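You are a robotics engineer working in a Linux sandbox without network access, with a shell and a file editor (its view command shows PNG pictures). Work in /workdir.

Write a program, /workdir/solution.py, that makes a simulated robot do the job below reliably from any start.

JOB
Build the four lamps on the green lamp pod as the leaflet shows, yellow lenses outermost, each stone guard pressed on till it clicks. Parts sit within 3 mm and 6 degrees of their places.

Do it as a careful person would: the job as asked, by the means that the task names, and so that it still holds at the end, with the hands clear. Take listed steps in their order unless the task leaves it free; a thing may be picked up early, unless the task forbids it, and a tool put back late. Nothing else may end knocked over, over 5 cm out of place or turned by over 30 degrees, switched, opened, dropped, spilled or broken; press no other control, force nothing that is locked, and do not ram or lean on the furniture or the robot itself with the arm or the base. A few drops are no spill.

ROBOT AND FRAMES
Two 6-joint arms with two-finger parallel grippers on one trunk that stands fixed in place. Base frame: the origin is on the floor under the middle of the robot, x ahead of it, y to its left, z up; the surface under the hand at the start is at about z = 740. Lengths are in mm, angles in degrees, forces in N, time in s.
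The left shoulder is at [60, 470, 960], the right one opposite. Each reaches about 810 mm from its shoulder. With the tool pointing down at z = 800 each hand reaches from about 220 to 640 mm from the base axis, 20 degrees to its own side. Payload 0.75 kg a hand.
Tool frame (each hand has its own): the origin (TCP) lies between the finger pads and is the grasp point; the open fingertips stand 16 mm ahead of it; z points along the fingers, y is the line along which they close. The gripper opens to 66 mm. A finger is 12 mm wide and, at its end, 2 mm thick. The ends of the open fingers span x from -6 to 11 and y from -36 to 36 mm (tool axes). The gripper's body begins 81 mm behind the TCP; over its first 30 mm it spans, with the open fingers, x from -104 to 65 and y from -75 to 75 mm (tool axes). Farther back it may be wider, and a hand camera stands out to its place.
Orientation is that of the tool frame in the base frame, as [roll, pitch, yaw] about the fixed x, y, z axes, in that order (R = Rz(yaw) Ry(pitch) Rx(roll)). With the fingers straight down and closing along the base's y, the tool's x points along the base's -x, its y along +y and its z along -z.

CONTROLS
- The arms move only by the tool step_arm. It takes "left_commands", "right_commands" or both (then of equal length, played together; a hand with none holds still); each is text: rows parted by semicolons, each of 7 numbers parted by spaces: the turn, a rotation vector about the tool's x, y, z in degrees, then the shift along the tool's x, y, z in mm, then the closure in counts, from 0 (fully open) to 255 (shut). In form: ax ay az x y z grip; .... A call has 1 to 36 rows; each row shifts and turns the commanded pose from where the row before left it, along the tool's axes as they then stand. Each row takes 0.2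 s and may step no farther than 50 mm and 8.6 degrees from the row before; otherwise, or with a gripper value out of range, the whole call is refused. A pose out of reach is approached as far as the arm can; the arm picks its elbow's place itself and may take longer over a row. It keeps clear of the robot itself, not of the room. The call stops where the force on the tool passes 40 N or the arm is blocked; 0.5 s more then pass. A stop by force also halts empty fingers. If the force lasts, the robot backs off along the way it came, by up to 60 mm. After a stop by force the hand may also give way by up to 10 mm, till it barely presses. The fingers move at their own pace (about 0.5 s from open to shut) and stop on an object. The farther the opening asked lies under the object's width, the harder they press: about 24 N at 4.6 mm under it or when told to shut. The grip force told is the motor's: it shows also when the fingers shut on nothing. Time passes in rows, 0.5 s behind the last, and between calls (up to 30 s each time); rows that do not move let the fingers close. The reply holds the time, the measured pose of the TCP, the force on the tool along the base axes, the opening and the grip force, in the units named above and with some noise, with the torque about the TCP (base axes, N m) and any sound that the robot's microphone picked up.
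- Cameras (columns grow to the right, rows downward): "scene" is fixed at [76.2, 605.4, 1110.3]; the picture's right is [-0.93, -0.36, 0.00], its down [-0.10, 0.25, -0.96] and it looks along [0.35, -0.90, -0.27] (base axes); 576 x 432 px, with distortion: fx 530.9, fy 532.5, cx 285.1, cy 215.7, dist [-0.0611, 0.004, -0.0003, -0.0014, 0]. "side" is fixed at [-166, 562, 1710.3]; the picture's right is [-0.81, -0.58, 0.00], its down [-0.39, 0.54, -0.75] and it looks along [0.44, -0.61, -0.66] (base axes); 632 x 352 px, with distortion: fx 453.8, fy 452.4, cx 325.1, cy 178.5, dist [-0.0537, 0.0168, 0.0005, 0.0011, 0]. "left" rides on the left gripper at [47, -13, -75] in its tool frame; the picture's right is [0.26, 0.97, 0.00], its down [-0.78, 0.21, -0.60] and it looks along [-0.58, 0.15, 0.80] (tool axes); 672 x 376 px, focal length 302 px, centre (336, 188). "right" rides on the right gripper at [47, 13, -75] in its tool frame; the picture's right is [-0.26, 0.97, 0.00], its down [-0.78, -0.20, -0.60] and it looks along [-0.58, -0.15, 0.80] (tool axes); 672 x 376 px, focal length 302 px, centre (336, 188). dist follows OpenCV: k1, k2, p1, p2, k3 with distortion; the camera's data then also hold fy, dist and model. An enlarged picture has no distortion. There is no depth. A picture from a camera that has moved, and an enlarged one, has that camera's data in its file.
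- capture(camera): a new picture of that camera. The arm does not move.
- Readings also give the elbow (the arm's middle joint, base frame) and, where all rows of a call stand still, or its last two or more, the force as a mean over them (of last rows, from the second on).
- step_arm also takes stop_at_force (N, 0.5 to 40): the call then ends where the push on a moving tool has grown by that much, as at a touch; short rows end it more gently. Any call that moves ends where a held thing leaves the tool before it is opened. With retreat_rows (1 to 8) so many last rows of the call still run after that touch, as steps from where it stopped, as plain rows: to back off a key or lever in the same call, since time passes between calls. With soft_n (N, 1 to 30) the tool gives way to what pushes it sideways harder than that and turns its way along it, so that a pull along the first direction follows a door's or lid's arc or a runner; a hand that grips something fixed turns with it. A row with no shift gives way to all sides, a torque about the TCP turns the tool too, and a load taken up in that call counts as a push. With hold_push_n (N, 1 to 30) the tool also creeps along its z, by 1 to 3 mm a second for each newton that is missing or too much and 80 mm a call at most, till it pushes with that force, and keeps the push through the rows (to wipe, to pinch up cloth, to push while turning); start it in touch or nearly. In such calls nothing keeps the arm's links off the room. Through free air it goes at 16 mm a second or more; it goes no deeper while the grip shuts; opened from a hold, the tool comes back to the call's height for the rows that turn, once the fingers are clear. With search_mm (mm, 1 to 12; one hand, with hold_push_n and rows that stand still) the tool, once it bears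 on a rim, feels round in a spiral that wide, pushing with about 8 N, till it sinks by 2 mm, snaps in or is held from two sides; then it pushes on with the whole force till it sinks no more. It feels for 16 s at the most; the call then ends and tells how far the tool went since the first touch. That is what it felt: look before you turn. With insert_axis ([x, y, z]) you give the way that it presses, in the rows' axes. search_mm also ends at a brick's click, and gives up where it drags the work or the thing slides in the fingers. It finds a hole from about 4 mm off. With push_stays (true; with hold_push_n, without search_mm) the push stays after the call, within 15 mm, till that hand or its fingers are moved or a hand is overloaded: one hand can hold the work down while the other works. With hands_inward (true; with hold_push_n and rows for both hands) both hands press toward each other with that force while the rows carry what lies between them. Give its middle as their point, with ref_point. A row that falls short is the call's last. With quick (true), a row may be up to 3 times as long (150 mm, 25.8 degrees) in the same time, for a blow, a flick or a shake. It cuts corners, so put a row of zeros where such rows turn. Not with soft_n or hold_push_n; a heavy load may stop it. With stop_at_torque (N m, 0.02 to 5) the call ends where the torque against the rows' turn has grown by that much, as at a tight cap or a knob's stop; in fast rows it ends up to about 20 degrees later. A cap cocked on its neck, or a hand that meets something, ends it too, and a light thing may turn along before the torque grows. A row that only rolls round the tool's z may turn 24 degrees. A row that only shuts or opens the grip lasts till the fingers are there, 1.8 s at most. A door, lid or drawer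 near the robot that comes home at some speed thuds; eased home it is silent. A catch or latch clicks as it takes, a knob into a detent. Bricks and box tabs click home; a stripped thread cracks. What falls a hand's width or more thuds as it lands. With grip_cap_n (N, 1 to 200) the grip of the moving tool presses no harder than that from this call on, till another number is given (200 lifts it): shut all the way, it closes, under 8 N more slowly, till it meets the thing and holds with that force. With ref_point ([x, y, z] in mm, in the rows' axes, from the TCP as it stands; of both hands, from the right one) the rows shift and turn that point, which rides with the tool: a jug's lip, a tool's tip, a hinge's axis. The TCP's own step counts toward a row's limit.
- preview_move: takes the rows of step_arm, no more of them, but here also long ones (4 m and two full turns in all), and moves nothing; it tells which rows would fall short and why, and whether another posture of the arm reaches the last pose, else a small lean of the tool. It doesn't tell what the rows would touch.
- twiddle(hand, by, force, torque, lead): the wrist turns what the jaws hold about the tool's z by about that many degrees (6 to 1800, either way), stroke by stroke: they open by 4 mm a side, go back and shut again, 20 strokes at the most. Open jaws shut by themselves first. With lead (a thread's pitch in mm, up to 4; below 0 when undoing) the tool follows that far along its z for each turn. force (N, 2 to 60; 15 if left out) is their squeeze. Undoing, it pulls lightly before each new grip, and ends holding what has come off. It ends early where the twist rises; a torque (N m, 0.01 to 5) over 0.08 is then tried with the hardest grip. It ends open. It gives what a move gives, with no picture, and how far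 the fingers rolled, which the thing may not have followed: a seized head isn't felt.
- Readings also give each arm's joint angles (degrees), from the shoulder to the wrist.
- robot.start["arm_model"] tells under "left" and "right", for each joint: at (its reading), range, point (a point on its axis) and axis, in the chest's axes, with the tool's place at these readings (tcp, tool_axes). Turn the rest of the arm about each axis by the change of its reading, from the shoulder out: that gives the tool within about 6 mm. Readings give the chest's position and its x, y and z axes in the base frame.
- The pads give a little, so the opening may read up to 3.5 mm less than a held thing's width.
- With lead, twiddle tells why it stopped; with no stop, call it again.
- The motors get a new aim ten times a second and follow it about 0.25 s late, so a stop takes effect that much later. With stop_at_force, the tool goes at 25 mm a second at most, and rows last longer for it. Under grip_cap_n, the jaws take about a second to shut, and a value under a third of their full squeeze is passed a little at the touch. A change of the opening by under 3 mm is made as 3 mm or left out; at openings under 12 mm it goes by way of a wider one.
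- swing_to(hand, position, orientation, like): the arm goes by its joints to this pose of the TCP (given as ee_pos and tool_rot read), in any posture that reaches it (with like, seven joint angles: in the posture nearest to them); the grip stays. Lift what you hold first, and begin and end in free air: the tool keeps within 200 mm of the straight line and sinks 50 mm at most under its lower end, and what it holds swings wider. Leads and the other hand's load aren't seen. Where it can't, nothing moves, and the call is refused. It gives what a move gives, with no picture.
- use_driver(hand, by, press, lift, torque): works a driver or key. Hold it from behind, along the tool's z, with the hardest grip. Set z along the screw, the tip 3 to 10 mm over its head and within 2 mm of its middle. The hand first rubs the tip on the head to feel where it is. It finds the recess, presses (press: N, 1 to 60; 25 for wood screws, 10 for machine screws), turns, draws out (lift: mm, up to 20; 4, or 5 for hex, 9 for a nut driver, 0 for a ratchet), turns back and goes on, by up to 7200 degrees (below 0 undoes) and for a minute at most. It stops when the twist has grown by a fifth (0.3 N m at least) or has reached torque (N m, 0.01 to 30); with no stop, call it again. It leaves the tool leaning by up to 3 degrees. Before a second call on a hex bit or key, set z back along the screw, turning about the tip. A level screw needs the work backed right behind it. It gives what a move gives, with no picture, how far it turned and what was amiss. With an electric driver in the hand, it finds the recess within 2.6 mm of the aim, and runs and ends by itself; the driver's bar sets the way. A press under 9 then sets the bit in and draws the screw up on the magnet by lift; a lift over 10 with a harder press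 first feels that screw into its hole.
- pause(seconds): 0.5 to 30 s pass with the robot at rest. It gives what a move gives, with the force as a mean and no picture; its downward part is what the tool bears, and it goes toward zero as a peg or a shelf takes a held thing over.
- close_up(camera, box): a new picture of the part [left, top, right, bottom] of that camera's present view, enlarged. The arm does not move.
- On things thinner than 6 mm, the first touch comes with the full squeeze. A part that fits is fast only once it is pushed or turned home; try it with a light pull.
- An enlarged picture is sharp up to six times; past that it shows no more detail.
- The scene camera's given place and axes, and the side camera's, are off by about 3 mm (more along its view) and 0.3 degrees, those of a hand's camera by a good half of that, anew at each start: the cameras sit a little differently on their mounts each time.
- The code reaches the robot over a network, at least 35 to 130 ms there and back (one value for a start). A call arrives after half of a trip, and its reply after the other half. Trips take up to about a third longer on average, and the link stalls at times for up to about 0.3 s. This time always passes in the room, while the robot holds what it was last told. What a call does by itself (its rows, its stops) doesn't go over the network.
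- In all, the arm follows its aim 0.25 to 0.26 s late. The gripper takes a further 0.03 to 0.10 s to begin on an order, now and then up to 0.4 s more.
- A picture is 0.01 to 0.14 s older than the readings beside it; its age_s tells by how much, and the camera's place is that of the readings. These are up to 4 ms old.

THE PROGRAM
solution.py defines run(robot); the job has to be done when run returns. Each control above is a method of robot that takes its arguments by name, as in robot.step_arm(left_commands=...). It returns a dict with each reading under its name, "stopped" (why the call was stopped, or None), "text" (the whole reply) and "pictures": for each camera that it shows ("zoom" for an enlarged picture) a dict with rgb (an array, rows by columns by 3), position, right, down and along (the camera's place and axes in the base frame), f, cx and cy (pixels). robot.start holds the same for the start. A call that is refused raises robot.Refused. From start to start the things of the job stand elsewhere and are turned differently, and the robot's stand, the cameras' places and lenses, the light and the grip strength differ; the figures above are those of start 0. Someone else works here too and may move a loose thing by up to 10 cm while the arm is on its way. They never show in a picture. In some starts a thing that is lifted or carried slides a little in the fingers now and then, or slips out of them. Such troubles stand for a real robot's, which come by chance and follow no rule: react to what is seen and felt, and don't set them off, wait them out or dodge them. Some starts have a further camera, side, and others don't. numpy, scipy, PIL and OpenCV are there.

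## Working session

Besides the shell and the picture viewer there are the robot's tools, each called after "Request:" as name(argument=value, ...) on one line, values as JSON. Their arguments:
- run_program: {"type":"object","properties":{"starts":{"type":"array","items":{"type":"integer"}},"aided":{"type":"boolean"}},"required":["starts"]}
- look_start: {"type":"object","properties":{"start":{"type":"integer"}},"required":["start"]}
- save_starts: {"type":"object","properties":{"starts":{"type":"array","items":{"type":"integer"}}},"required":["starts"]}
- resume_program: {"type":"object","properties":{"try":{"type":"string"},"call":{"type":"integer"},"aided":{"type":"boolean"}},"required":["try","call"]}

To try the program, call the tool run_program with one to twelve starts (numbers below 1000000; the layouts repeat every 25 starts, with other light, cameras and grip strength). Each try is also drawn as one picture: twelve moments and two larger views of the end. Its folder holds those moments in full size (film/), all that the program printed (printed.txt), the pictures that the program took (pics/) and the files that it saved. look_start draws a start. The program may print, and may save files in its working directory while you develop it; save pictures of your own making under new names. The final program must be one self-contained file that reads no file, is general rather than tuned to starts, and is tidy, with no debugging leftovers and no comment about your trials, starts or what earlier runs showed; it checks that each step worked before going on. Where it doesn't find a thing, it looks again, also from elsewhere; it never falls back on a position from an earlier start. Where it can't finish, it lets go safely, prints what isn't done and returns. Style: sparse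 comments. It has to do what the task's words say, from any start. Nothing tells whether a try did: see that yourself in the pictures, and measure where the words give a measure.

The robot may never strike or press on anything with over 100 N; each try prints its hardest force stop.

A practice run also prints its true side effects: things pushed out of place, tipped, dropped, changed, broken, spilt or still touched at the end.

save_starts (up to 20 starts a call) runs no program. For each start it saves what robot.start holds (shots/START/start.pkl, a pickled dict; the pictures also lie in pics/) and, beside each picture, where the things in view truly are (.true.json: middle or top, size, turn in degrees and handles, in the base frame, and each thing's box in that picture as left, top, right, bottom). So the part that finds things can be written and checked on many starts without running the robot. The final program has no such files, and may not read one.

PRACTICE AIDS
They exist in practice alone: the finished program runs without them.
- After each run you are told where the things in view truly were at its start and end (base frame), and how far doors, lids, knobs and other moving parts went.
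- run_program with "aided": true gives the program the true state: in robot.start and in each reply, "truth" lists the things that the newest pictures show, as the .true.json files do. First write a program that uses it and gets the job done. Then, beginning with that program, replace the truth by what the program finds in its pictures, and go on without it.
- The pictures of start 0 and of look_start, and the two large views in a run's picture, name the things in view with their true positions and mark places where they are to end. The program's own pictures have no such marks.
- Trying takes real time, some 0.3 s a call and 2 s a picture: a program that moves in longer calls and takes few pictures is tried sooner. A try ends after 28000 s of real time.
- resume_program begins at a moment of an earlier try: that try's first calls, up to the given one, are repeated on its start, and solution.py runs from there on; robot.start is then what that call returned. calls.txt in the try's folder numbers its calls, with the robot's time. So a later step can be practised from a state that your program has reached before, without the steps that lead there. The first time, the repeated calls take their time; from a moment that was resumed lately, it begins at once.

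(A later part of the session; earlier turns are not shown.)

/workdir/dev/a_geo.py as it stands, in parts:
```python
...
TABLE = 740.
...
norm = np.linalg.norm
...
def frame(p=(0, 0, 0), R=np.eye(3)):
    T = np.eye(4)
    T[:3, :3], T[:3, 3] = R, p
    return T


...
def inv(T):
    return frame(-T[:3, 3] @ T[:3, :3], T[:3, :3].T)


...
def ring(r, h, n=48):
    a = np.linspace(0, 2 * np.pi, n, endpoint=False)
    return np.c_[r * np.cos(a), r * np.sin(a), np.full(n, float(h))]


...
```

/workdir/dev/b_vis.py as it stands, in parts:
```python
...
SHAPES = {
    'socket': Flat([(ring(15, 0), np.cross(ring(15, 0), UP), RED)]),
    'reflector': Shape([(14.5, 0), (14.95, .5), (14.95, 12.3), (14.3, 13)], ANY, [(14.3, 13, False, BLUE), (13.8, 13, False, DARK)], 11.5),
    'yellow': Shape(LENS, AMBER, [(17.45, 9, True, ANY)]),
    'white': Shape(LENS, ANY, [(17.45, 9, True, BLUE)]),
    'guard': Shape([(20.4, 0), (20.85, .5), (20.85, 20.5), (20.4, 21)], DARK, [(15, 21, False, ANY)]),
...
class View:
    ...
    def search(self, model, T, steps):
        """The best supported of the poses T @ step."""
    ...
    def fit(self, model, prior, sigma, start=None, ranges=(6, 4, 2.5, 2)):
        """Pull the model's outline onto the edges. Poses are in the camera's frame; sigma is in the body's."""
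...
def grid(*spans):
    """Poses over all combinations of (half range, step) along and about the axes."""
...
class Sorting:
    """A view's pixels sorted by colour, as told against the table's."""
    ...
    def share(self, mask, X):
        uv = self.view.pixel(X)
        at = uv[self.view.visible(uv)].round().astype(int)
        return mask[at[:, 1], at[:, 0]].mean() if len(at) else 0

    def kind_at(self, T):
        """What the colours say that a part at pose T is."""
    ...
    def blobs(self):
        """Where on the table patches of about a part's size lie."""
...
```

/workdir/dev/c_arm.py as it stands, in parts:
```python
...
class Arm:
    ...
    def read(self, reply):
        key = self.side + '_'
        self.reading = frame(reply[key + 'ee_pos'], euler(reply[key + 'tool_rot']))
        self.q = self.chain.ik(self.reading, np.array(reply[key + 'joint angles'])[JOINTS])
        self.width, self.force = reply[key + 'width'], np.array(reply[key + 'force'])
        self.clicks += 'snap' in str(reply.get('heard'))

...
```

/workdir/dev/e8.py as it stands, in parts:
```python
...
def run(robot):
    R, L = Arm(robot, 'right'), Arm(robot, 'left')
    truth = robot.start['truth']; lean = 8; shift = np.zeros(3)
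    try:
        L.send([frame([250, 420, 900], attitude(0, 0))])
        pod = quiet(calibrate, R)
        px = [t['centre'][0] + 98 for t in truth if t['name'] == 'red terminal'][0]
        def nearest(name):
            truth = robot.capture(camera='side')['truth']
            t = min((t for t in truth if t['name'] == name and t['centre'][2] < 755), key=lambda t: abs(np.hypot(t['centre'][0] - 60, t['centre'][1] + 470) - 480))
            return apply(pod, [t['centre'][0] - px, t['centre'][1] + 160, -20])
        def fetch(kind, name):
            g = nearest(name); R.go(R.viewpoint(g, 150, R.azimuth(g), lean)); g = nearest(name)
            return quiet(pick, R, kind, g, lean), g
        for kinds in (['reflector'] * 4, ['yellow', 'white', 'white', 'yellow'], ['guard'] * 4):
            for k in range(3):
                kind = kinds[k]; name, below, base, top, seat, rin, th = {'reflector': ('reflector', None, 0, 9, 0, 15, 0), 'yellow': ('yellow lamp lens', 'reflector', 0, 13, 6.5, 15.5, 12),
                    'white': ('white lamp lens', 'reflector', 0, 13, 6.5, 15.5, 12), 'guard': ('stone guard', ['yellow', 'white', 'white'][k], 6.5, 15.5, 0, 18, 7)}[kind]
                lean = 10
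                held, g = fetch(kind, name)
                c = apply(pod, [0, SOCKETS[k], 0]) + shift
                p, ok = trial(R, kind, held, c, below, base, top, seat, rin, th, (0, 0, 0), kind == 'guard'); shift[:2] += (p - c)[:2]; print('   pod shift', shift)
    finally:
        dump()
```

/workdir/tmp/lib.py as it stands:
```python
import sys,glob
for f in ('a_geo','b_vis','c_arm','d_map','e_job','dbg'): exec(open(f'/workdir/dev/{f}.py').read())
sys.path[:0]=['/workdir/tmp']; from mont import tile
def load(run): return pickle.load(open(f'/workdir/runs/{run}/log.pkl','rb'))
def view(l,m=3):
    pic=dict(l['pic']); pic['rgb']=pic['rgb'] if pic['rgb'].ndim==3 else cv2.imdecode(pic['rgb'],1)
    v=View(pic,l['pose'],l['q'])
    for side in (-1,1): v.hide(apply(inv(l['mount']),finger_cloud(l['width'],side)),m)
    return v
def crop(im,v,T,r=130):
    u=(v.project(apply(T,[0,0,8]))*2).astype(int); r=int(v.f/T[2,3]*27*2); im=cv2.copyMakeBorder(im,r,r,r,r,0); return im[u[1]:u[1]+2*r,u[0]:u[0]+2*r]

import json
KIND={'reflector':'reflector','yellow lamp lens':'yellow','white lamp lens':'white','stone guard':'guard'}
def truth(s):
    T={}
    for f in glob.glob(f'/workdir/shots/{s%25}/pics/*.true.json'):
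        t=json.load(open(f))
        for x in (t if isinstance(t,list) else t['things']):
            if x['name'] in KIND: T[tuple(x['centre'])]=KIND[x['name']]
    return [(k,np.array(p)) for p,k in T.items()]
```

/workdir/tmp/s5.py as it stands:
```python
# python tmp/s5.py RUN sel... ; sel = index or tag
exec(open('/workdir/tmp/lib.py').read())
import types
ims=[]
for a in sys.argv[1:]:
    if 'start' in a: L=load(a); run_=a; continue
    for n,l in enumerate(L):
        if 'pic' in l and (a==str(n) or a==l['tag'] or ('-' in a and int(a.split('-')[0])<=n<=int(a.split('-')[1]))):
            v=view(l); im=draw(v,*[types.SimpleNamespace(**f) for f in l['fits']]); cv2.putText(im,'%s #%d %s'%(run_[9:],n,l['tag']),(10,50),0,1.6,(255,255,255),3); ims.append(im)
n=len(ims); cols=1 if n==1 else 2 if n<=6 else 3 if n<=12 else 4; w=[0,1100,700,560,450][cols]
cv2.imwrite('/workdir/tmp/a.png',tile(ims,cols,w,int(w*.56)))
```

```bash
cd /workdir && cat runs/021_start4/log.txt | cut -c1-170 | head -330
```

```text
   !! call 3 ['spot_pod'] {'taken': ''}
   #0 spot_pod [ 301.1 -203.5 1049.8] tilt 172.2 cov 1.00 1.00
   !! call 4 ['spot_pod'] {'taken': ''}
   !! call 5 ['see_pod'] {'2.71 times; it has an f, cx and cy of its own': ''}
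   #2 see_pod [ 514.2 -160.2  759.9] tilt 1.2 cov 1.00 1.00
   !! call 7 ['see_pod'] {'1.55 times; it has an f, cx and cy of its own': ''}
   #3 see_pod [ 514.5 -160.2  761.3] tilt 0.8 cov 1.00 1.00
   !! call 9 ['see_pod'] {'1.37 times; it has an f, cx and cy of its own': ''}
   #4 see_pod [ 511.8 -155.   760.5] tilt 0.1 cov 0.99 0.95
   !! call 11 ['see_pod'] {'1.37 times; it has an f, cx and cy of its own': ''}
   #5 see_pod [ 512.8 -156.   759.9] tilt 0.2 cov 1.00 0.87
   !! call 13 ['see_pod'] {'1.00 times; it has an f, cx and cy of its own': ''}
   #6 see_pod [ 513.  -156.7  759.2] tilt 0.4 cov 0.99 0.81
   !! call 15 ['see_pod'] {'1.01 times; it has an f, cx and cy of its own': ''}
   #7 see_pod [ 514.4 -156.8  760.2] tilt 0.1 cov 1.00 1.00
   !! call 17 ['see_pod'] {'1.77 times; it has an f, cx and cy of its own': ''}
   #8 see_pod [ 512.9 -158.1  759.1] tilt 0.4 cov 0.99 0.98
 calibrated right [ 0.   0.   0.5  1.  -1.2  1.8] 7 [ 513.  -158.4  760.     0.     0.     0.4]
   !! call 19 ['survey'] {'taken': ''}
   !! call 21 ['survey'] {'taken': ''}
   !! call 23 ['survey'] {'taken': ''}
   !! call 25 ['survey'] {'taken': ''}
   !! call 27 ['survey'] {'taken': ''}
   !! call 29 ['survey'] {'taken': ''}
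 survey g(434,-224) y(501,-359) r(377,37) r(310,81) y(519,160) g(405,-134) g(374,-304) r(356,-389) w(348,-40) r(335,-185) g(300,-415) w(252,-166) y(432,-5)
PUT reflector 3 call 29 pod [ 513.  -158.4    0.4] t 31
  pick right reflector [ 335.5 -185.8  739.6] turn 0 lean 8
   !! call 31 ['pick'] {'1.80 times; it has an f, cx and cy of its own': ''}
   #15 pick reflector [ 335.2 -185.   740.8] tilt 0.9 cov 0.90 1.00
   grasped 28.50 [-2.6  0.  -1.6  0.4  0.6 -0.1] lag [ 0.3  0.3 -0.4  0.7 -0.3 -0.6]
  place turn 0 [512.5 -77.4 760. ]
   !! call 39 ['see_held'] {'2.00 times; it has an f, cx and cy of its own': ''}
   #16 see_held reflector [501.8 -74.1 789.7] tilt 0.7 cov 0.80 0.81
   held moved [ 0.4  0.  -0.   0.3 -1.  -0. ]
   #16 aim_at socket [513.1 -77.6 759.9] tilt 0.1 cov 1.00 0.48
       place [-6.5 -2.3 18.7] [-15.2  -0.3   1.3] 28.50 0
       place [-3.1 -1.  15.8] [-14.6  -0.8   1.1] 28.50 0
       place [-1.5 -0.3 11.9] [-12.6  -1.1   2.4] 28.50 0
       place [ 0.2  0.2 11. ] [-16.5  -1.3   1.6] 28.50 0
       place [0.7 0.2 7.2] [-15.5  -0.7   2.4] 28.50 0
       seat [0.8 0.3 3.6] [-11.   -1.3   1.9] 28.50 0
       seat [ 1.1  0.7 -1. ] [-16.1  -1.    3.8] 28.50 0
   !! call 49 ['inspect'] {'2.00 times; it has an f, cx and cy of its own': ''}
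   #17 inspect reflector [512.6 -76.4 759.3] tilt 1.3 cov 0.76 1.00
PUT reflector 2 call 49 pod [ 513.1 -157.4    0.4] t 58
  pick right reflector [ 356.2 -389.4  740.8] turn 0 lean 4
   !! call 51 ['pick'] {'1.80 times; it has an f, cx and cy of its own': ''}
   #18 pick reflector [ 356.3 -388.6  741.8] tilt 1.6 cov 0.63 1.00
   grasped 28.50 [-2.3  0.  -0.2 -0.2  0.7 -0.1] lag [ 0.2  0.3 -0.2  0.  -0.4  0. ]
  place turn 0 [ 512.9 -130.4  760. ]
   !! call 59 ['see_held'] {'2.00 times; it has an f, cx and cy of its own': ''}
   #19 see_held reflector [ 511.3 -131.5  790.4] tilt 1.4 cov 0.67 0.80
   held moved [ 1.1 -0.  -0.8  0.4 -1.5 -0. ]
   #19 aim_at socket [ 513.1 -130.3  759.9] tilt 0.0 cov 1.00 0.54
       place [-6.1 -5.4 17.9] [-13.1  -0.8   1.4] 28.50 0
       place [-3.2 -1.2 15.6] [-13.2  -1.1   1.7] 28.50 0
       place [-1.3  0.6 13.8] [-12.9  -0.9   2. ] 28.50 0
       place [-0.8  0.9  9.8] [-12.5  -0.4   2.2] 28.50 0
       place [0.1 1.  7.2] [-13.1  -0.9   1.9] 28.50 0
       seat [0.7 0.6 4.3] [-12.7  -0.6   2.9] 28.50 0
       seat [ 1.   0.2 -0.5] [-11.3  -0.6   2.7] 28.50 0
   !! call 69 ['inspect'] {'2.00 times; it has an f, cx and cy of its own': ''}
   #20 inspect reflector [ 512.9 -129.2  760.4] tilt 2.4 cov 0.64 1.00
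PUT reflector 1 call 69 pod [ 513.1 -156.2    0.4] t 87
  pick right reflector [377.5  37.6 741.4] turn 0 lean 8
   !! call 71 ['pick'] {'1.80 times; it has an f, cx and cy of its own': ''}
   #21 pick reflector [379.7  39.1 739.1] tilt 0.8 cov 0.94 1.00
   grasped 29.20 [-1.3  0.  -0.3  0.6 -0.1  0.1] lag [ 0.4 -0.2  0.2  0.3 -0.6  0.1]
  place turn 0 [ 513.2 -183.2  760. ]
   !! call 79 ['see_held'] {'2.00 times; it has an f, cx and cy of its own': ''}
   #22 see_held reflector [ 505.9 -181.   785.5] tilt 0.6 cov 0.75 0.82
   held moved [-0.4  0.1 -0.4  0.2 -0.7 -0. ]
   #22 aim_at socket [ 513.6 -182.7  760. ] tilt 0.0 cov 1.00 0.44
       place [-6.6 -2.  22.6] [-10.5  -0.5   1.8] 29.20 0
       place [-3.7 -0.6 17.3] [-9.6 -1.   1. ] 29.20 0
       place [-1.9  0.3 12.4] [-9.4 -1.   1.1] 29.20 0
       place [-0.6  0.3 10.1] [-9.8 -0.4  1.7] 29.20 0
       place [0.1 0.4 7.1] [-9.5 -1.1  2.4] 29.20 0
       seat [0.1 0.6 1.5] [-8.6 -0.9  2.4] 29.20 0
       seat [ 0.2  1.3 -0.7] [-6.3  0.2  3.7] 29.20 0
   !! call 89 ['inspect'] {'2.00 times; it has an f, cx and cy of its own': ''}
   #23 inspect reflector [ 513.1 -181.1  759.9] tilt 1.1 cov 0.77 1.00
PUT reflector 0 call 89 pod [ 512.9 -154.1    0.4] t 112
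  pick right reflector [310.8  81.8 739.7] turn 0 lean 12
   !! call 91 ['pick'] {'1.80 times; it has an f, cx and cy of its own': ''}
   #24 pick reflector [311.1  81.4 739.7] tilt 0.8 cov 0.77 1.00
   grasped 29.20 [-0.9  0.   0.6  0.4 -0.6  0.1] lag [ 0.4 -0.2  0.2  0.5 -0.7 -0. ]
  place turn 0 [ 513.5 -235.1  760. ]
   !! call 99 ['see_held'] {'2.00 times; it has an f, cx and cy of its own': ''}
   #25 see_held reflector [ 505.5 -229.4  788.2] tilt 1.6 cov 0.81 0.80
   held moved [-0.1  0.  -0.7  0.4  0.9  0. ]
   #25 aim_at socket [ 513.2 -235.6  760.1] tilt 0.0 cov 1.00 0.54
       place [-8.   0.1 22.7] [-7.8 -0.6  3.1] 29.20 0
       place [-3.3  0.2 17.4] [-8.3 -0.6  1.8] 29.20 0
       place [-0.6  0.4 12.1] [-8.2 -0.   2.5] 29.20 0
       place [-0.1  0.4 10.7] [-6.6  0.   3.4] 29.20 0
       place [1.2 0.4 7.7] [-7.7 -0.7  2.3] 29.20 0
       seat [2.7 0.5 5.7] [-3.6 -0.8  3.5] 29.20 0
       seat [1.6 0.4 1.4] [-9.2 -0.8  2.6] 29.20 0
       seat [2.  0.1 0.1] [-3.8 -1.4  2.4] 29.20 0
   !! call 110 ['inspect'] {'2.00 times; it has an f, cx and cy of its own': ''}
   #26 inspect reflector [ 514.6 -233.8  760.2] tilt 0.6 cov 0.73 1.00
   !! call 112 ['see_pod'] {'1.30 times; it has an f, cx and cy of its own': ''}
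   #27 see_pod [ 514.4 -153.5  758.3] tilt 0.9 cov 0.52 0.83
PUT yellow 3 call 112 pod [ 514.4 -153.5    0.5] t 143
  pick right yellow [ 501.9 -359.3  738.8] turn 0 lean 4
   !! call 114 ['pick'] {'1.80 times; it has an f, cx and cy of its own': ''}
   #28 pick yellow [ 501.4 -360.9  741. ] tilt 0.2 cov 0.97 1.00
   grasped 34.00 [-1.4  0.  -0.1 -0.2  0.2 -0.1] lag [ 0.1  0.4 -0.4 -0.1 -0.3  0.1]
  place turn 0 [513.7 -72.5 760. ]
   !! call 122 ['see_held'] {'2.00 times; it has an f, cx and cy of its own': ''}
   #29 see_held yellow [511.9 -74.2 797.8] tilt 11.9 cov 0.92 0.82
   held moved [ 1.   0.  -1.   0.2  0.  -0. ]
   #29 aim_at reflector [512.9 -72.5 759.3] tilt 0.3 cov 0.67 0.64
       place [-10.2  -6.2  25.4] [-11.3  -0.9   2.4] 34.00 0
       place [-8.8 -1.2 18.9] [-11.3  -0.9   1.8] 34.00 0
       place [-1.8  1.  16.2] [-11.9  -0.6   1.5] 34.00 0
       place [ 0.4  0.9 12.6] [-13.2  -1.3   2.6] 34.00 0
       seat [0.4 0.7 8.2] [-12.5   0.2   2.3] 34.00 0
       seat [1.5 0.3 7.3] [-9.9 -0.7  7.9] 34.00 0
       seat [1.6 0.2 6.1] [-10.6   0.2   7.1] 34.20 0
   !! call 132 ['inspect'] {'2.00 times; it has an f, cx and cy of its own': ''}
   #30 inspect yellow [512.2 -72.3 765.6] tilt 0.4 cov 1.00 1.00
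PUT white 2 call 132 pod [ 512.8 -153.3    0.5] t 172
  pick right white [348.6 -40.6 738.7] turn 0 lean 4
   !! call 134 ['pick'] {'1.80 times; it has an f, cx and cy of its own': ''}
   #31 pick white [348.9 -41.2 741. ] tilt 0.2 cov 1.00 1.00
   grasped 34.00 [-0.7  0.   0.4  0.3 -0.   0.1] lag [ 0.2  0.2 -0.2  0.2 -0.5  0. ]
  place turn 0 [ 512.6 -126.3  760. ]
   !! call 141 ['see_held'] {'2.00 times; it has an f, cx and cy of its own': ''}
   #32 see_held white [ 502.5 -128.1  790. ] tilt 10.5 cov 0.90 0.82
   held moved [ 0.6  0.1 -0.9  0.2  0.1  0. ]
   #32 aim_at reflector [ 513.1 -126.8  760.1] tilt 0.0 cov 0.87 0.17
UPSET lamp 3 is not where it was call 141
  set_down [440.  -78.4 740. ] turn 0
   !! call 144 ['see_held'] {'2.00 times; it has an f, cx and cy of its own': ''}
   #33 see_held white [438.8 -77.  764.2] tilt 0.4 cov 0.90 0.82
   held moved [-0.   0.   0.1  0.2  0.2 -0. ]
   !! call 150 ['see_pod'] {'1.30 times; it has an f, cx and cy of its own': ''}
   #34 see_pod [ 513.3 -153.   759.5] tilt 0.8 cov 0.56 0.94
   !! call 152 ['survey'] {'taken': ''}
 survey y(519,160) g(300,-415) y(433,-5) w(439,-76) g(433,-223) g(372,-303) w(251,-164) g(403,-133)
PUT white 2 call 152 pod [ 513.3 -153.     1.2] t 194
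  pick right white [439.8 -76.9 738.7] turn 0 lean 4
   !! call 154 ['pick'] {'1.80 times; it has an f, cx and cy of its own': ''}
   #36 pick white [440.4 -77.8 740.5] tilt 0.3 cov 1.00 1.00
   grasped 34.00 [-0.7  0.  -0.6 -0.   0.8  0. ] lag [ 0.3 -0.1  0.2  0.3 -0.7  0. ]
  place turn 0 [ 512.7 -126.   760. ]
   !! call 161 ['see_held'] {'2.00 times; it has an f, cx and cy of its own': ''}
   #37 see_held white [ 506.3 -123.2  788.4] tilt 11.1 cov 0.86 0.80
   held moved [ 1.1  0.1 -1.   0.1  0.1  0. ]
   #37 aim_at reflector [ 513.1 -126.6  760.3] tilt 0.1 cov 0.78 0.43
       place [-11.9  -1.7  25.9] [-9.5 -1.2  2. ] 34.00 0
       place [-6.8 -1.3 19.7] [-9.9 -0.9  1.6] 34.00 0
       place [-3.2  0.5 15.9] [-10.2  -1.1   2. ] 34.00 0
       place [ 0.8  0.7 12.6] [-10.1  -0.8   3. ] 34.00 0
       seat [1.1 0.6 8.9] [-8.7 -1.4  2.4] 34.00 0
       seat [1.7 0.7 7.3] [-8.6 -0.8  6.1] 34.00 0
       seat [1.6 0.8 7.2] [-7.4 -0.2  5.6] 34.00 0
   !! call 171 ['inspect'] {'2.00 times; it has an f, cx and cy of its own': ''}
   #38 inspect white [ 513.6 -125.4  766.7] tilt 0.5 cov 1.00 1.00
PUT white 1 call 171 pod [ 514.1 -152.4    1.2] t 221
  pick right white [ 251.1 -164.6  739.4] turn 0 lean -12
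   !! call 173 ['pick'] {'1.80 times; it has an f, cx and cy of its own': ''}
   #39 pick white [ 253.1 -165.7  742.3] tilt 0.2 cov 1.00 1.00
   grasped 34.00 [-4.1  0.  -0.8  0.3  0.9  0. ] lag [ 0.2  0.2 -0.1  0.4 -0.5 -0. ]
  place turn 0 [ 514.6 -179.4  760. ]
   !! call 180 ['see_held'] {'2.00 times; it has an f, cx and cy of its own': ''}
   #40 see_held white [ 507.  -175.3  798.4] tilt 11.4 cov 0.91 0.84
   held moved [ 0.   0.2 -0.7  0.2  0.3  0. ]
   #40 aim_at reflector [ 513.8 -179.5  760. ] tilt 0.0 cov 0.91 0.17
UPSET lamp 2 is not where it was call 180
  set_down [440.  -78.4 740. ] turn 0
   !! call 183 ['see_held'] {'2.00 times; it has an f, cx and cy of its own': ''}
   #41 see_held white [440.1 -72.5 763.7] tilt 0.1 cov 0.94 0.84
   held moved [ 0.  -0.  -0.   0.  -0.1  0. ]
   !! call 189 ['see_pod'] {'1.31 times; it has an f, cx and cy of its own': ''}
   #42 see_pod [ 513.8 -152.1  759.7] tilt 0.4 cov 0.67 0.93
   !! call 191 ['survey'] {'taken': ''}
 survey y(519,160) y(433,-5) w(441,-77) g(434,-223) g(404,-133) g(374,-303) g(299,-414)
PUT white 1 call 191 pod [ 513.8 -152.1    1. ] t 246
  pick right white [441.5 -77.5 738.8] turn 0 lean 4
   !! call 193 ['pick'] {'1.80 times; it has an f, cx and cy of its own': ''}
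   #44 pick white [441.2 -78.3 740.4] tilt 0.3 cov 1.00 1.00
   grasped 34.00 [-1.9  0.  -0.  -0.   1.   0.3] lag [ 0.2 -0.4  0.7  0.4 -1.1 -0. ]
  place turn 0 [ 514.3 -179.1  760. ]
   !! call 200 ['see_held'] {'2.00 times; it has an f, cx and cy of its own': ''}
   #45 see_held white [ 508.4 -175.3  791.2] tilt 11.1 cov 0.83 0.82
   held moved [ 1.   0.1 -1.   0.2  0.2  0. ]
   #45 aim_at reflector [ 514.  -178.9  759.8] tilt 0.1 cov 0.65 0.51
       place [-12.3  -0.8  27.8] [-8.2 -0.8  2.3] 34.00 0
       place [-7.1 -0.3 21.6] [-7.8  0.5  2.6] 34.00 0
       place [-3.8 -0.3 14.7] [-7.9 -0.6  2.7] 34.00 0
       place [ 1.2 -0.2 12.5] [-9.5 -0.7  2.1] 34.00 0
       seat [ 1.6 -0.2  8.6] [-10.3  -2.    2.7] 34.00 0
       seat [ 2.5 -0.4  7.9] [-6.4 -1.5  5.9] 34.00 0
       seat [ 2.6 -0.3  7.7] [-7.  -1.2  5.9] 34.00 0
   !! call 210 ['inspect'] {'2.00 times; it has an f, cx and cy of its own': ''}
   #46 inspect white [ 515.  -177.7  766.4] tilt 0.5 cov 0.99 1.00
PUT yellow 0 call 210 pod [ 514.6 -150.7    1. ] t 275
  pick right yellow [433.1  -5.1 738.6] turn 0 lean 8
   !! call 212 ['pick'] {'1.80 times; it has an f, cx and cy of its own': ''}
   #47 pick yellow [434.   -6.3 739.6] tilt 0.1 cov 0.98 1.00
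   grasped 33.90 [-3.   0.  -1.8  0.1  0.8  0.2] lag [ 0.2 -0.3  0.6  0.2 -0.9 -0.1]
  place turn 0 [ 516.  -231.7  760. ]
   !! call 219 ['see_held'] {'2.00 times; it has an f, cx and cy of its own': ''}
   #48 see_held yellow [ 509.1 -226.8  794.7] tilt 11.3 cov 0.97 0.84
   held moved [ 0.2  0.1 -0.9  0.3  0.  -0. ]
   #48 aim_at reflector [ 517.3 -231.7  759.8] tilt 0.3 cov 0.65 0.53
       place [-12.4  -0.3  27.9] [-8.2 -0.9  2.3] 33.90 0
       place [-7.  -0.2 21.8] [-7.4 -0.4  2.4] 33.90 0
       place [-3.4 -0.2 16.2] [-7.1 -0.5  3.1] 33.90 0
       place [ 0.5 -0.3 12. ] [-7.5 -0.7  1.7] 33.90 0
       seat [1.  0.1 8.8] [-7.1 -1.1  4.6] 33.90 0
       seat [2.4 0.2 6.9] [-3.1 -0.6  6.5] 33.90 0
   !! call 228 ['inspect'] {'2.00 times; it has an f, cx and cy of its own': ''}
   #49 inspect yellow [ 517.3 -230.9  766.5] tilt 0.5 cov 0.99 1.00
   !! call 230 ['see_pod'] {'1.35 times; it has an f, cx and cy of its own': ''}
   #50 see_pod [ 515.5 -149.7  759.5] tilt 0.5 cov 0.88 0.92
PUT guard 3 call 230 pod [ 515.5 -149.7    1.6] t 306
  pick right guard [ 434.8 -223.8  739.1] turn 0 lean 4
   !! call 232 ['pick'] {'1.80 times; it has an f, cx and cy of its own': ''}
   #51 pick guard [ 434.7 -223.3  740.3] tilt 0.6 cov 0.92 1.00
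   grasped 40.40 [-2.8  0.  -1.2 -0.1  0.8  0.3] lag [ 0.1  0.1  0.2 -0.  -0.7 -0. ]
  place turn 0 [513.2 -68.8 760. ]
   !! call 239 ['see_held'] {'2.00 times; it has an f, cx and cy of its own': ''}
   #52 see_held guard [511.9 -71.8 799.9] tilt 6.4 cov 0.89 0.86
   held moved [-0.  -0.1 -0.1  0.3  0.4  0. ]
   #52 aim_at yellow [513.  -69.6 766.5] tilt 0.1 cov 0.98 0.53
       place [-9.8 -5.  25.5] [-13.2  -1.4   2.3] 40.40 0
       place [-6.7 -0.  22.8] [-13.8  -1.7   1.4] 40.40 0
       place [-3.   0.2 16.4] [-13.8   0.2   1.7] 40.40 0
       place [ 0.6  0.5 12.2] [-13.9  -1.2   2.1] 40.40 0
       seat [1.9 0.4 9.9] [-9.9 -0.5  2.2] 40.40 0
       seat [2.  0.6 7.8] [-10.4  -1.4   2.8] 40.40 0
       seat [2.  0.6 5.4] [-14.   -0.9   1.4] 40.40 0
       seat [2.  0.5 2.7] [-10.8  -0.7   1.9] 40.40 0
       seat [2.4 0.7 1. ] [-6.7 -2.2  5.6] 40.40 0
       seat [2.3 0.5 0.8] [-11.8  -0.2   6. ] 40.40 0
   !! call 252 ['inspect'] {'2.00 times; it has an f, cx and cy of its own': ''}
   #53 inspect guard [512.9 -68.4 760.3] tilt 0.6 cov 0.58 1.00
       press [ 2.4  0.9 26.5] [-9.3 -0.6  2.4] 32.40 0
       press [-0.6  0.8 27. ] [-14.8  -0.1   1.1] 32.40 0
       press [ 0.3  1.3 27.1] [-14.3  -0.8   1.9] 32.40 0
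       press [ 1.3  1.7 21.1] [-4.7 -0.1  5.9] 32.40 0
       press [ 1.5  1.7 20.8] [-8.9 -0.6 11.3] 32.40 0
       press [ 1.7  1.7 20.7] [ 2.  -1.  15.1] 32.40 0
   !! call 259 ['press'] {'heard': 'snap'}
       press [ 1.1  1.2 19.7] [-6.4 -0.9 18.4] 32.40 1
       press [ 2.3  1.4 20. ] [-11.5  -0.9   1.8] 32.40 1
       press [ 4.7  1.5 64.7] [ 0.9  0.7 -4.6] 32.40 1
PUT guard 2 call 261 pod [ 515.1 -149.3    1.6] t 365
  pick right guard [ 404.5 -133.9  739.4] turn 0 lean 4
   !! call 263 ['pick'] {'1.80 times; it has an f, cx and cy of its own': ''}
   #54 pick guard [ 404.5 -134.   740. ] tilt 0.6 cov 0.91 1.00
   grasped 40.50 [-2.9  0.  -1.7  0.1  1.3  0.2] lag [ 0.2 -0.3  0.7  0.2 -1.  -0.1]
  place turn 0 [ 514.4 -122.3  760. ]
   !! call 270 ['see_held'] {'2.00 times; it has an f, cx and cy of its own': ''}
   #55 see_held guard [ 507.6 -119.2  802.8] tilt 6.6 cov 0.82 0.84
   held moved [ 0.4  0.  -0.2  0.3  0.5  0. ]
   #55 aim_at white [ 514.  -122.5  766.6] tilt 0.1 cov 0.91 0.51
       place [-11.5  -3.2  28.8] [-11.1  -0.9   1.5] 40.50 1
       place [-5.7 -1.3 22.7] [-8.5 -0.8  1.5] 40.50 1
       place [-3.8  0.2 16.5] [-11.   -0.1   2.2] 40.50 1
       place [ 1.1  0.5 14.6] [-10.7  -0.1   1.7] 40.50 1
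       seat [ 1.7  0.6 11.3] [-8.2 -0.3  2. ] 40.50 1
       seat [2.2 0.7 7.6] [-5.9 -1.1  2. ] 40.50 1
       seat [2.4 0.4 4.5] [-6.4  0.1  2.4] 40.50 1
       seat [2.7 0.7 1.7] [-4.3 -0.7  6.6] 40.50 1
       seat [2.7 0.7 1.5] [-4.3 -0.2  6.9] 40.50 1
   !! call 282 ['inspect'] {'2.00 times; it has an f, cx and cy of its own': ''}
   #56 inspect guard [ 515.  -120.7  759.8] tilt 0.3 cov 0.56 1.00
       press [ 1.4  0.6 26.4] [-13.7  -1.3   1.7] 32.50 1
       press [ 1.6  0.6 21.1] [-3.4 -0.8  6.6] 32.50 1
       press [ 2.   0.6 20.9] [-5.3 -0.4 12.9] 32.50 1
       press [ 1.9  0.7 20.8] [-1.9 -0.8 16.4] 32.50 1
   !! call 287 ['press'] {'heard': 'snap'}
       press [ 1.6  0.4 19.9] [ 2.1 -1.  20.8] 32.40 2
       press [ 1.9  0.6 20. ] [-3.2 -1.1  1.4] 32.40 2
       press [ 3.7  0.8 63.6] [ 1.2 -0.8 -3.5] 32.50 2
PUT guard 1 call 289 pod [ 515.7 -147.7    1.6] t 424
  pick right guard [ 374.1 -303.6  738.8] turn 0 lean 4
   !! call 291 ['pick'] {'1.80 times; it has an f, cx and cy of its own': ''}
   #57 pick guard [ 373.9 -302.4  740.8] tilt 0.4 cov 0.93 1.00
   grasped 40.40 [-2.3  0.  -1.1 -0.2  0.8  0.5] lag [ 0.1  0.4  0.2 -0.3 -0.8  0.2]
  place turn 0 [ 516.5 -174.7  760. ]
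   !! call 299 ['see_held'] {'2.00 times; it has an f, cx and cy of its own': ''}
   #58 see_held guard [ 513.2 -179.6  799.2] tilt 6.4 cov 0.79 0.82
   held moved [ 0.7 -0.1  0.1  0.1  0.3  0. ]
   #58 aim_at white [ 515.9 -173.9  766.6] tilt 0.0 cov 0.90 0.47
       place [-11.6  -3.7  25.3] [-9.9 -0.7  1.5] 40.40 2
       place [-6.7 -1.2 21.8] [-9.9 -1.2  1.5] 40.40 2
       place [-2.5 -0.2 16.9] [-9.9 -0.7  1.3] 40.40 2
       place [ 0.   0.3 12.9] [-10.5  -0.9   1. ] 40.40 2
       seat [ 1.  -0.1 11.7] [-9.5 -1.   4.7] 40.40 2
       seat [ 2.8  0.  10.1] [-3.1 -0.2  1.6] 40.40 2
       seat [3.8 0.1 8.8] [-4.  -0.4  2. ] 40.40 2
       seat [3.1 0.1 4.1] [-10.3  -0.5   2.5] 40.40 2
       seat [ 4.  -0.3  1.7] [-7.  -1.9  6.8] 40.40 2
       seat [ 4.4 -0.3  1.2] [-5.5  0.1  7.3] 40.40 2
   !! call 312 ['inspect'] {'2.00 times; it has an f, cx and cy of its own': ''}
   #59 inspect guard [ 517.8 -172.5  760.9] tilt 0.6 cov 0.54 1.00
       press [ 1.6 -0.6 25. ] [-11.1  -0.6   1. ] 33.30 2
       press [ 2.3 -0.3 28.8] [-9.7 -0.2  1.6] 33.30 2
       press [ 2.8 -0.2 21.3] [ 2.9 -1.   5. ] 33.30 2
       press [ 3.3 -0.2 21.1] [ 7.2  0.  12.1] 33.30 2
       press [ 2.7  0.  21.1] [-4.2 -0.5 16.4] 33.30 2
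       press [ 2.7  0.  21. ] [ 3.7 -0.  19.9] 33.30 2
   !! call 319 ['press'] {'heard': 'snap'}
       press [ 2.6 -0.3 20.2] [ 9.  -0.6 25.2] 33.30 3
       press [ 2.7  0.1 20.4] [-0.3 -1.5  1.8] 33.10 3
       press [ 4.1  0.6 63.9] [ 0.7  0.3 -4.6] 33.30 3
PUT guard 0 call 321 pod [ 517.1 -145.5    1.6] t 492
  pick right guard [ 299.9 -414.3  739.1] turn 0 lean 0
   !! call 323 ['pick'] {'1.80 times; it has an f, cx and cy of its own': ''}
   #60 pick guard [ 299.8 -411.9  741.4] tilt 0.5 cov 0.90 1.00
   grasped 40.40 [-3.7  0.  -1.  -0.2  1.  -0.1] lag [-0.4  0.7 -0.1 -0.6 -0.7 -0.1]
  place turn 0 [ 519.3 -226.5  760. ]
   !! call 332 ['see_held'] {'2.00 times; it has an f, cx and cy of its own': ''}
   #61 see_held guard [ 518.3 -234.   796.9] tilt 6.1 cov 0.88 0.87
   held moved [ 0.  -0.   0.1  0.3  0.4  0. ]
   #61 aim_at yellow [ 521.2 -226.4  766.5] tilt 0.1 cov 1.00 0.38
       place [-11.6  -8.6  23.7] [-8.4 -0.7  1.6] 40.40 3
       place [-6.2 -0.6 21.3] [-9.6 -1.5  1.1] 40.40 3
       place [-4.2 -0.2 16.9] [-9.8 -0.   2.7] 40.40 3
       place [ 1.6 -0.2 13.6] [-9.6 -0.4  2.1] 40.40 3
       seat [ 2.1 -0.1 11.1] [-5.7 -1.4  2.1] 40.40 3
       seat [ 4.1 -0.6  9.4] [-3.2  0.2  2.3] 40.40 3
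       seat [ 2.7 -0.8  5.5] [-9.2 -0.8  2.2] 40.40 3
       seat [ 3.1 -0.6  2.8] [-6.3 -0.8  2.4] 40.40 3
```

View /workdir/runs/021_start4/film.png

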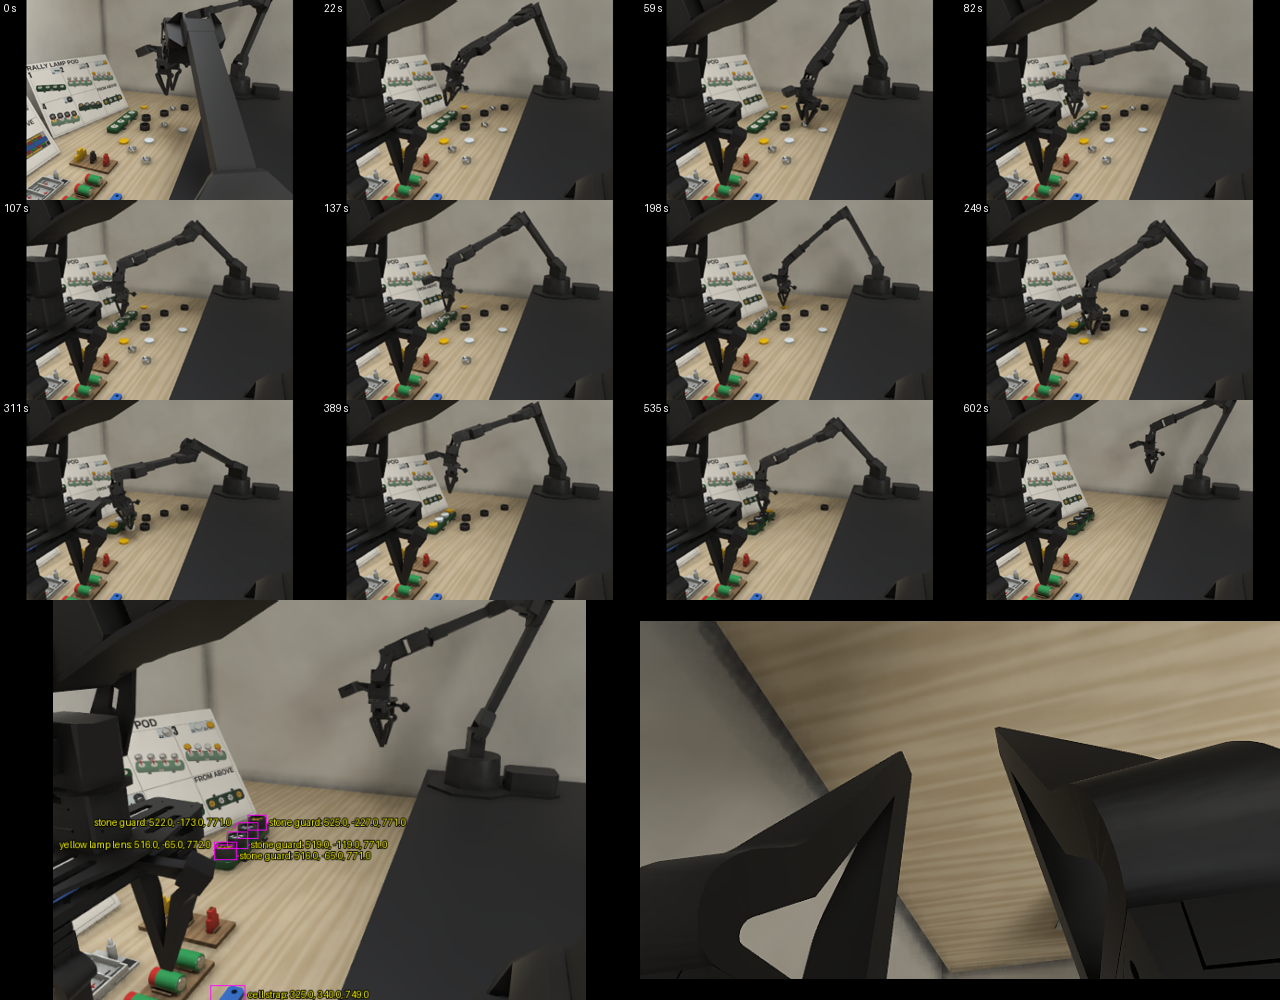

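```bash
cd /workdir && python tmp/s5.py 021_start4 16 29 32 40 52 53 56 27 9 10 11 12
```

```text
(no output)
```

View /workdir/tmp/a.png

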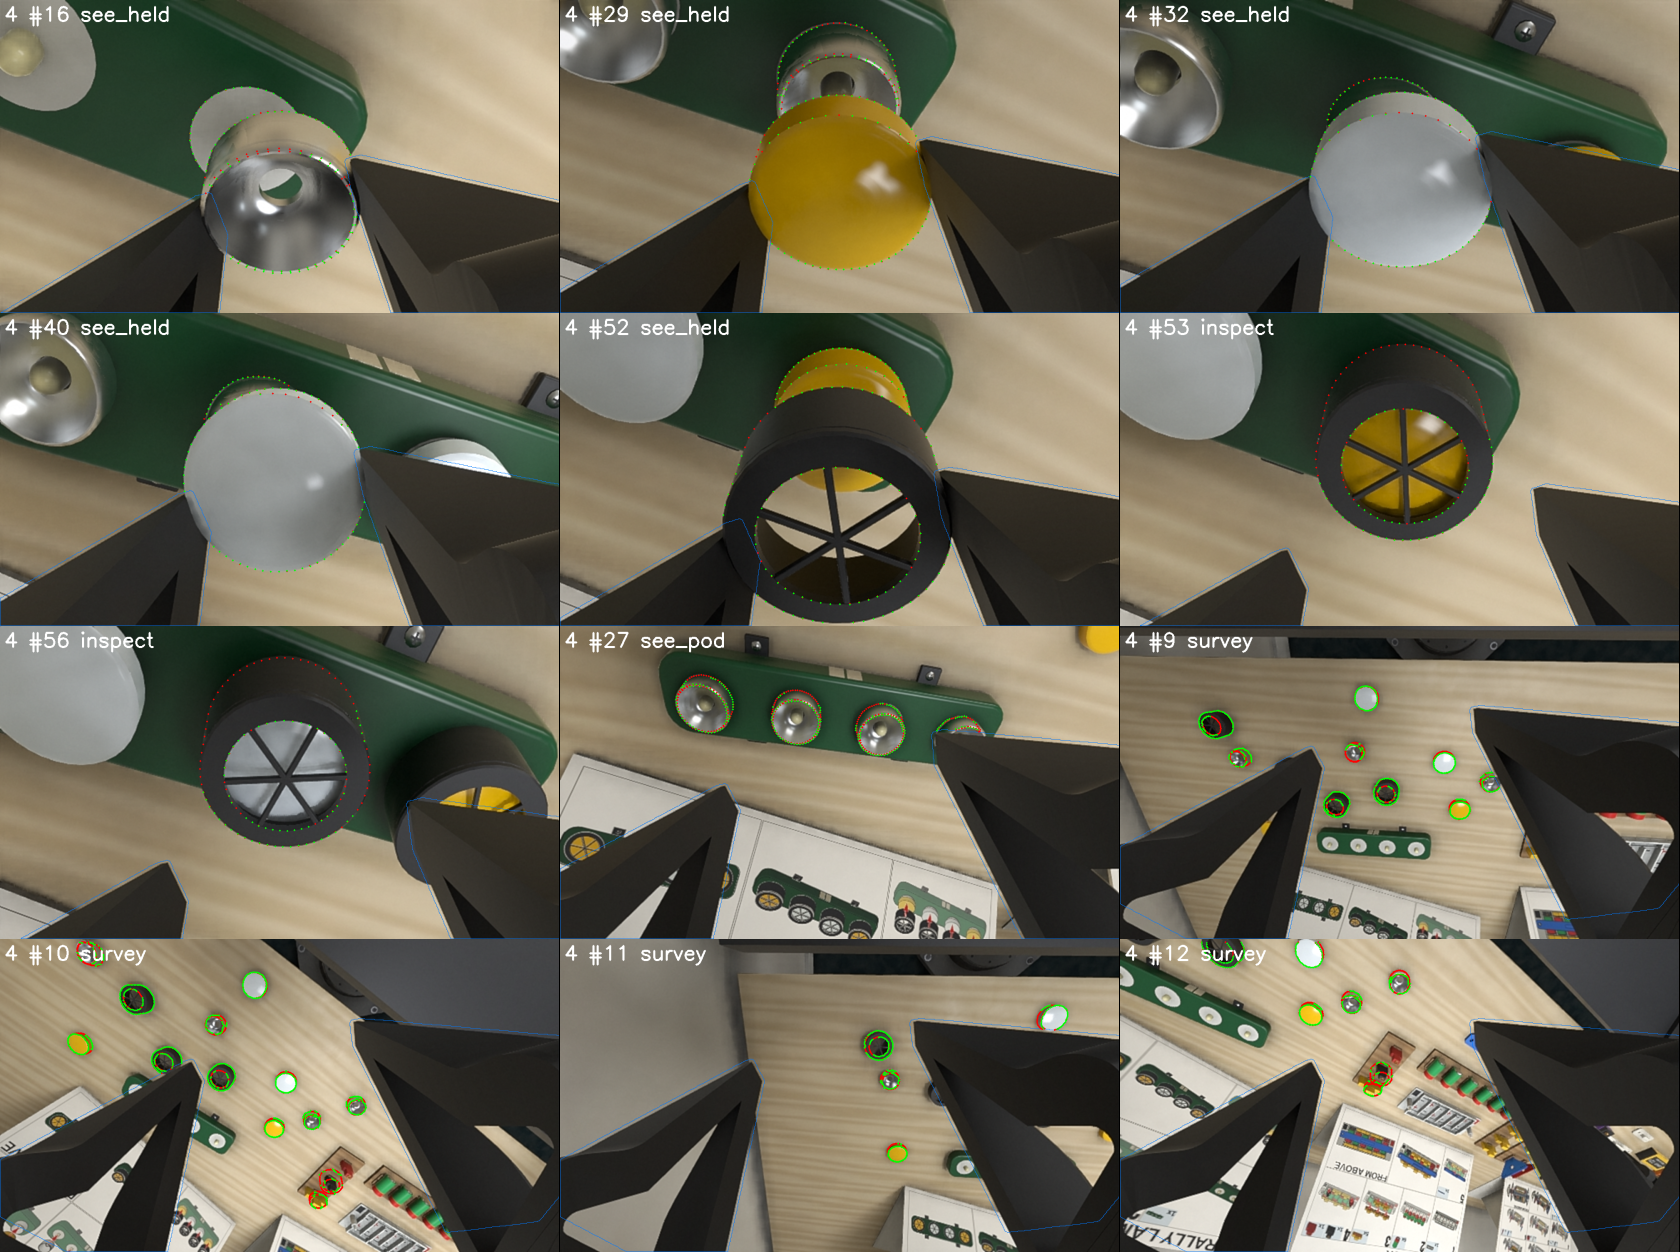

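```bash
cd /workdir && cat > tmp/c4.py <<'E'
exec(open('/workdir/tmp/lib.py').read().replace(",'dbg')",")").replace("import sys,glob","import sys,glob,pickle"))
np.set_printoptions(precision=2, suppress=True, linewidth=220)
rows={}
for r in sys.argv[1:]:
    L=[l for l in load(r) if l['tag']=='survey'][:8]; TR=truth(int(r.split('start')[1]))
    px=[t['centre'][0]+98 for f in glob.glob('shots/%d/pics/*.true.json'%(int(r.split('start')[1])%25)) for t in json.load(open(f)) if t['name']=='red terminal'][0]
    for n,l in enumerate(L):
        if l.get('call',0)>40: break
        v=view(l); S=Sorting(v,l['wood'] if l.get('wood') is not None else np.array([.32,.1]))
        for p in S.blobs():
            if not(170<p[0]<px+120 and -600<p[1]<240) or (abs(p[0]-px)<33 and abs(p[1]+160+50*(r[-2:]=='18'))<117): continue
            kind=S.kind_at(frame(p))
            k,t=min(TR,key=lambda t:norm(t[1][:2]-p[:2])); true=norm(t[:2]-p[:2])<22 and k==kind
            if not kind: continue
            sh=SHAPES[kind]; f=v.fit(sh,v.search(sh,inv(v.pose)@frame(p),grid((6,1),(6,1))),[5,5,5,1,1,.01],ranges=(3,2,1.5))
            if f.seen<.75: continue
            a=[f.cover,S.share(S.bare,f.p+ring(sh.radius+14,4)),S.share(S.bare,f.p+ring(sh.radius+22,4)),f.p[2]-TABLE]
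            if true: rows.setdefault(kind,[]).append(a)
            elif a[1]>.35 and a[0]>.25: print('false',r,n,kind,p[:2].round(),np.array(a), k if norm(t[:2]-p[:2])<22 else '')
for k in rows:
    a=np.array(rows[k]); print(k,len(a)); print(np.percentile(a,[0,5,25,50,100],axis=0).T)
E
python tmp/c4.py 021_start4 020_start6 020_start12 019_start16 019_start18 019_start6 019_start12
```

```text
Traceback (most recent call last):
  File "/workdir/tmp/c4.py", line 6, in <module>
    px=[t['centre'][0]+98 for f in glob.glob('shots/%d/pics/*.true.json'%(int(r.split('start')[1])%25)) for t in json.load(open(f)) if t['name']=='red terminal'][0]
                                                                                                                                       ~^^^^^^^^
TypeError: string indices must be integers, not 'str'
```

```bash
cd /workdir && sed -i "s/for t in json.load(open(f)) if/for t in json.load(open(f))['things'] if/" tmp/c4.py && python tmp/c4.py 021_start4 020_start6 020_start12 019_start16 019_start18 019_start6 019_start12
```

```text
false 021_start4 1 yellow [511. 151.] [0.42 0.65 0.69 2.12] 
false 021_start4 3 yellow [518. 149.] [0.6  0.67 0.69 2.15] 
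false 020_start6 7 yellow [561. 161.] [ 0.31  0.65  0.68 -0.29] 
yellow 33
[[ 0.65  0.69  0.77  0.79  0.89]
 [ 0.76  1.    1.    1.    1.  ]
 [ 0.81  0.96  1.    1.    1.  ]
 [-3.83 -2.6  -2.24 -1.85  0.08]]
guard 63
[[ 0.37  0.69  0.8   0.85  0.97]
 [ 0.79  0.81  0.97  1.    1.  ]
 [ 0.91  0.98  1.    1.    1.  ]
 [-2.72 -2.33 -1.7  -1.23  2.11]]
white 31
[[ 0.68  0.69  0.74  0.77  1.  ]
 [ 1.    1.    1.    1.    1.  ]
 [ 1.    1.    1.    1.    1.  ]
 [-2.01 -1.94 -1.5  -1.14  1.23]]
reflector 54
[[ 0.26  0.32  0.43  0.48  0.63]
 [ 0.58  1.    1.    1.    1.  ]
 [ 0.37  0.97  1.    1.    1.  ]
 [-2.77 -1.73 -0.29  0.29  1.78]]
```

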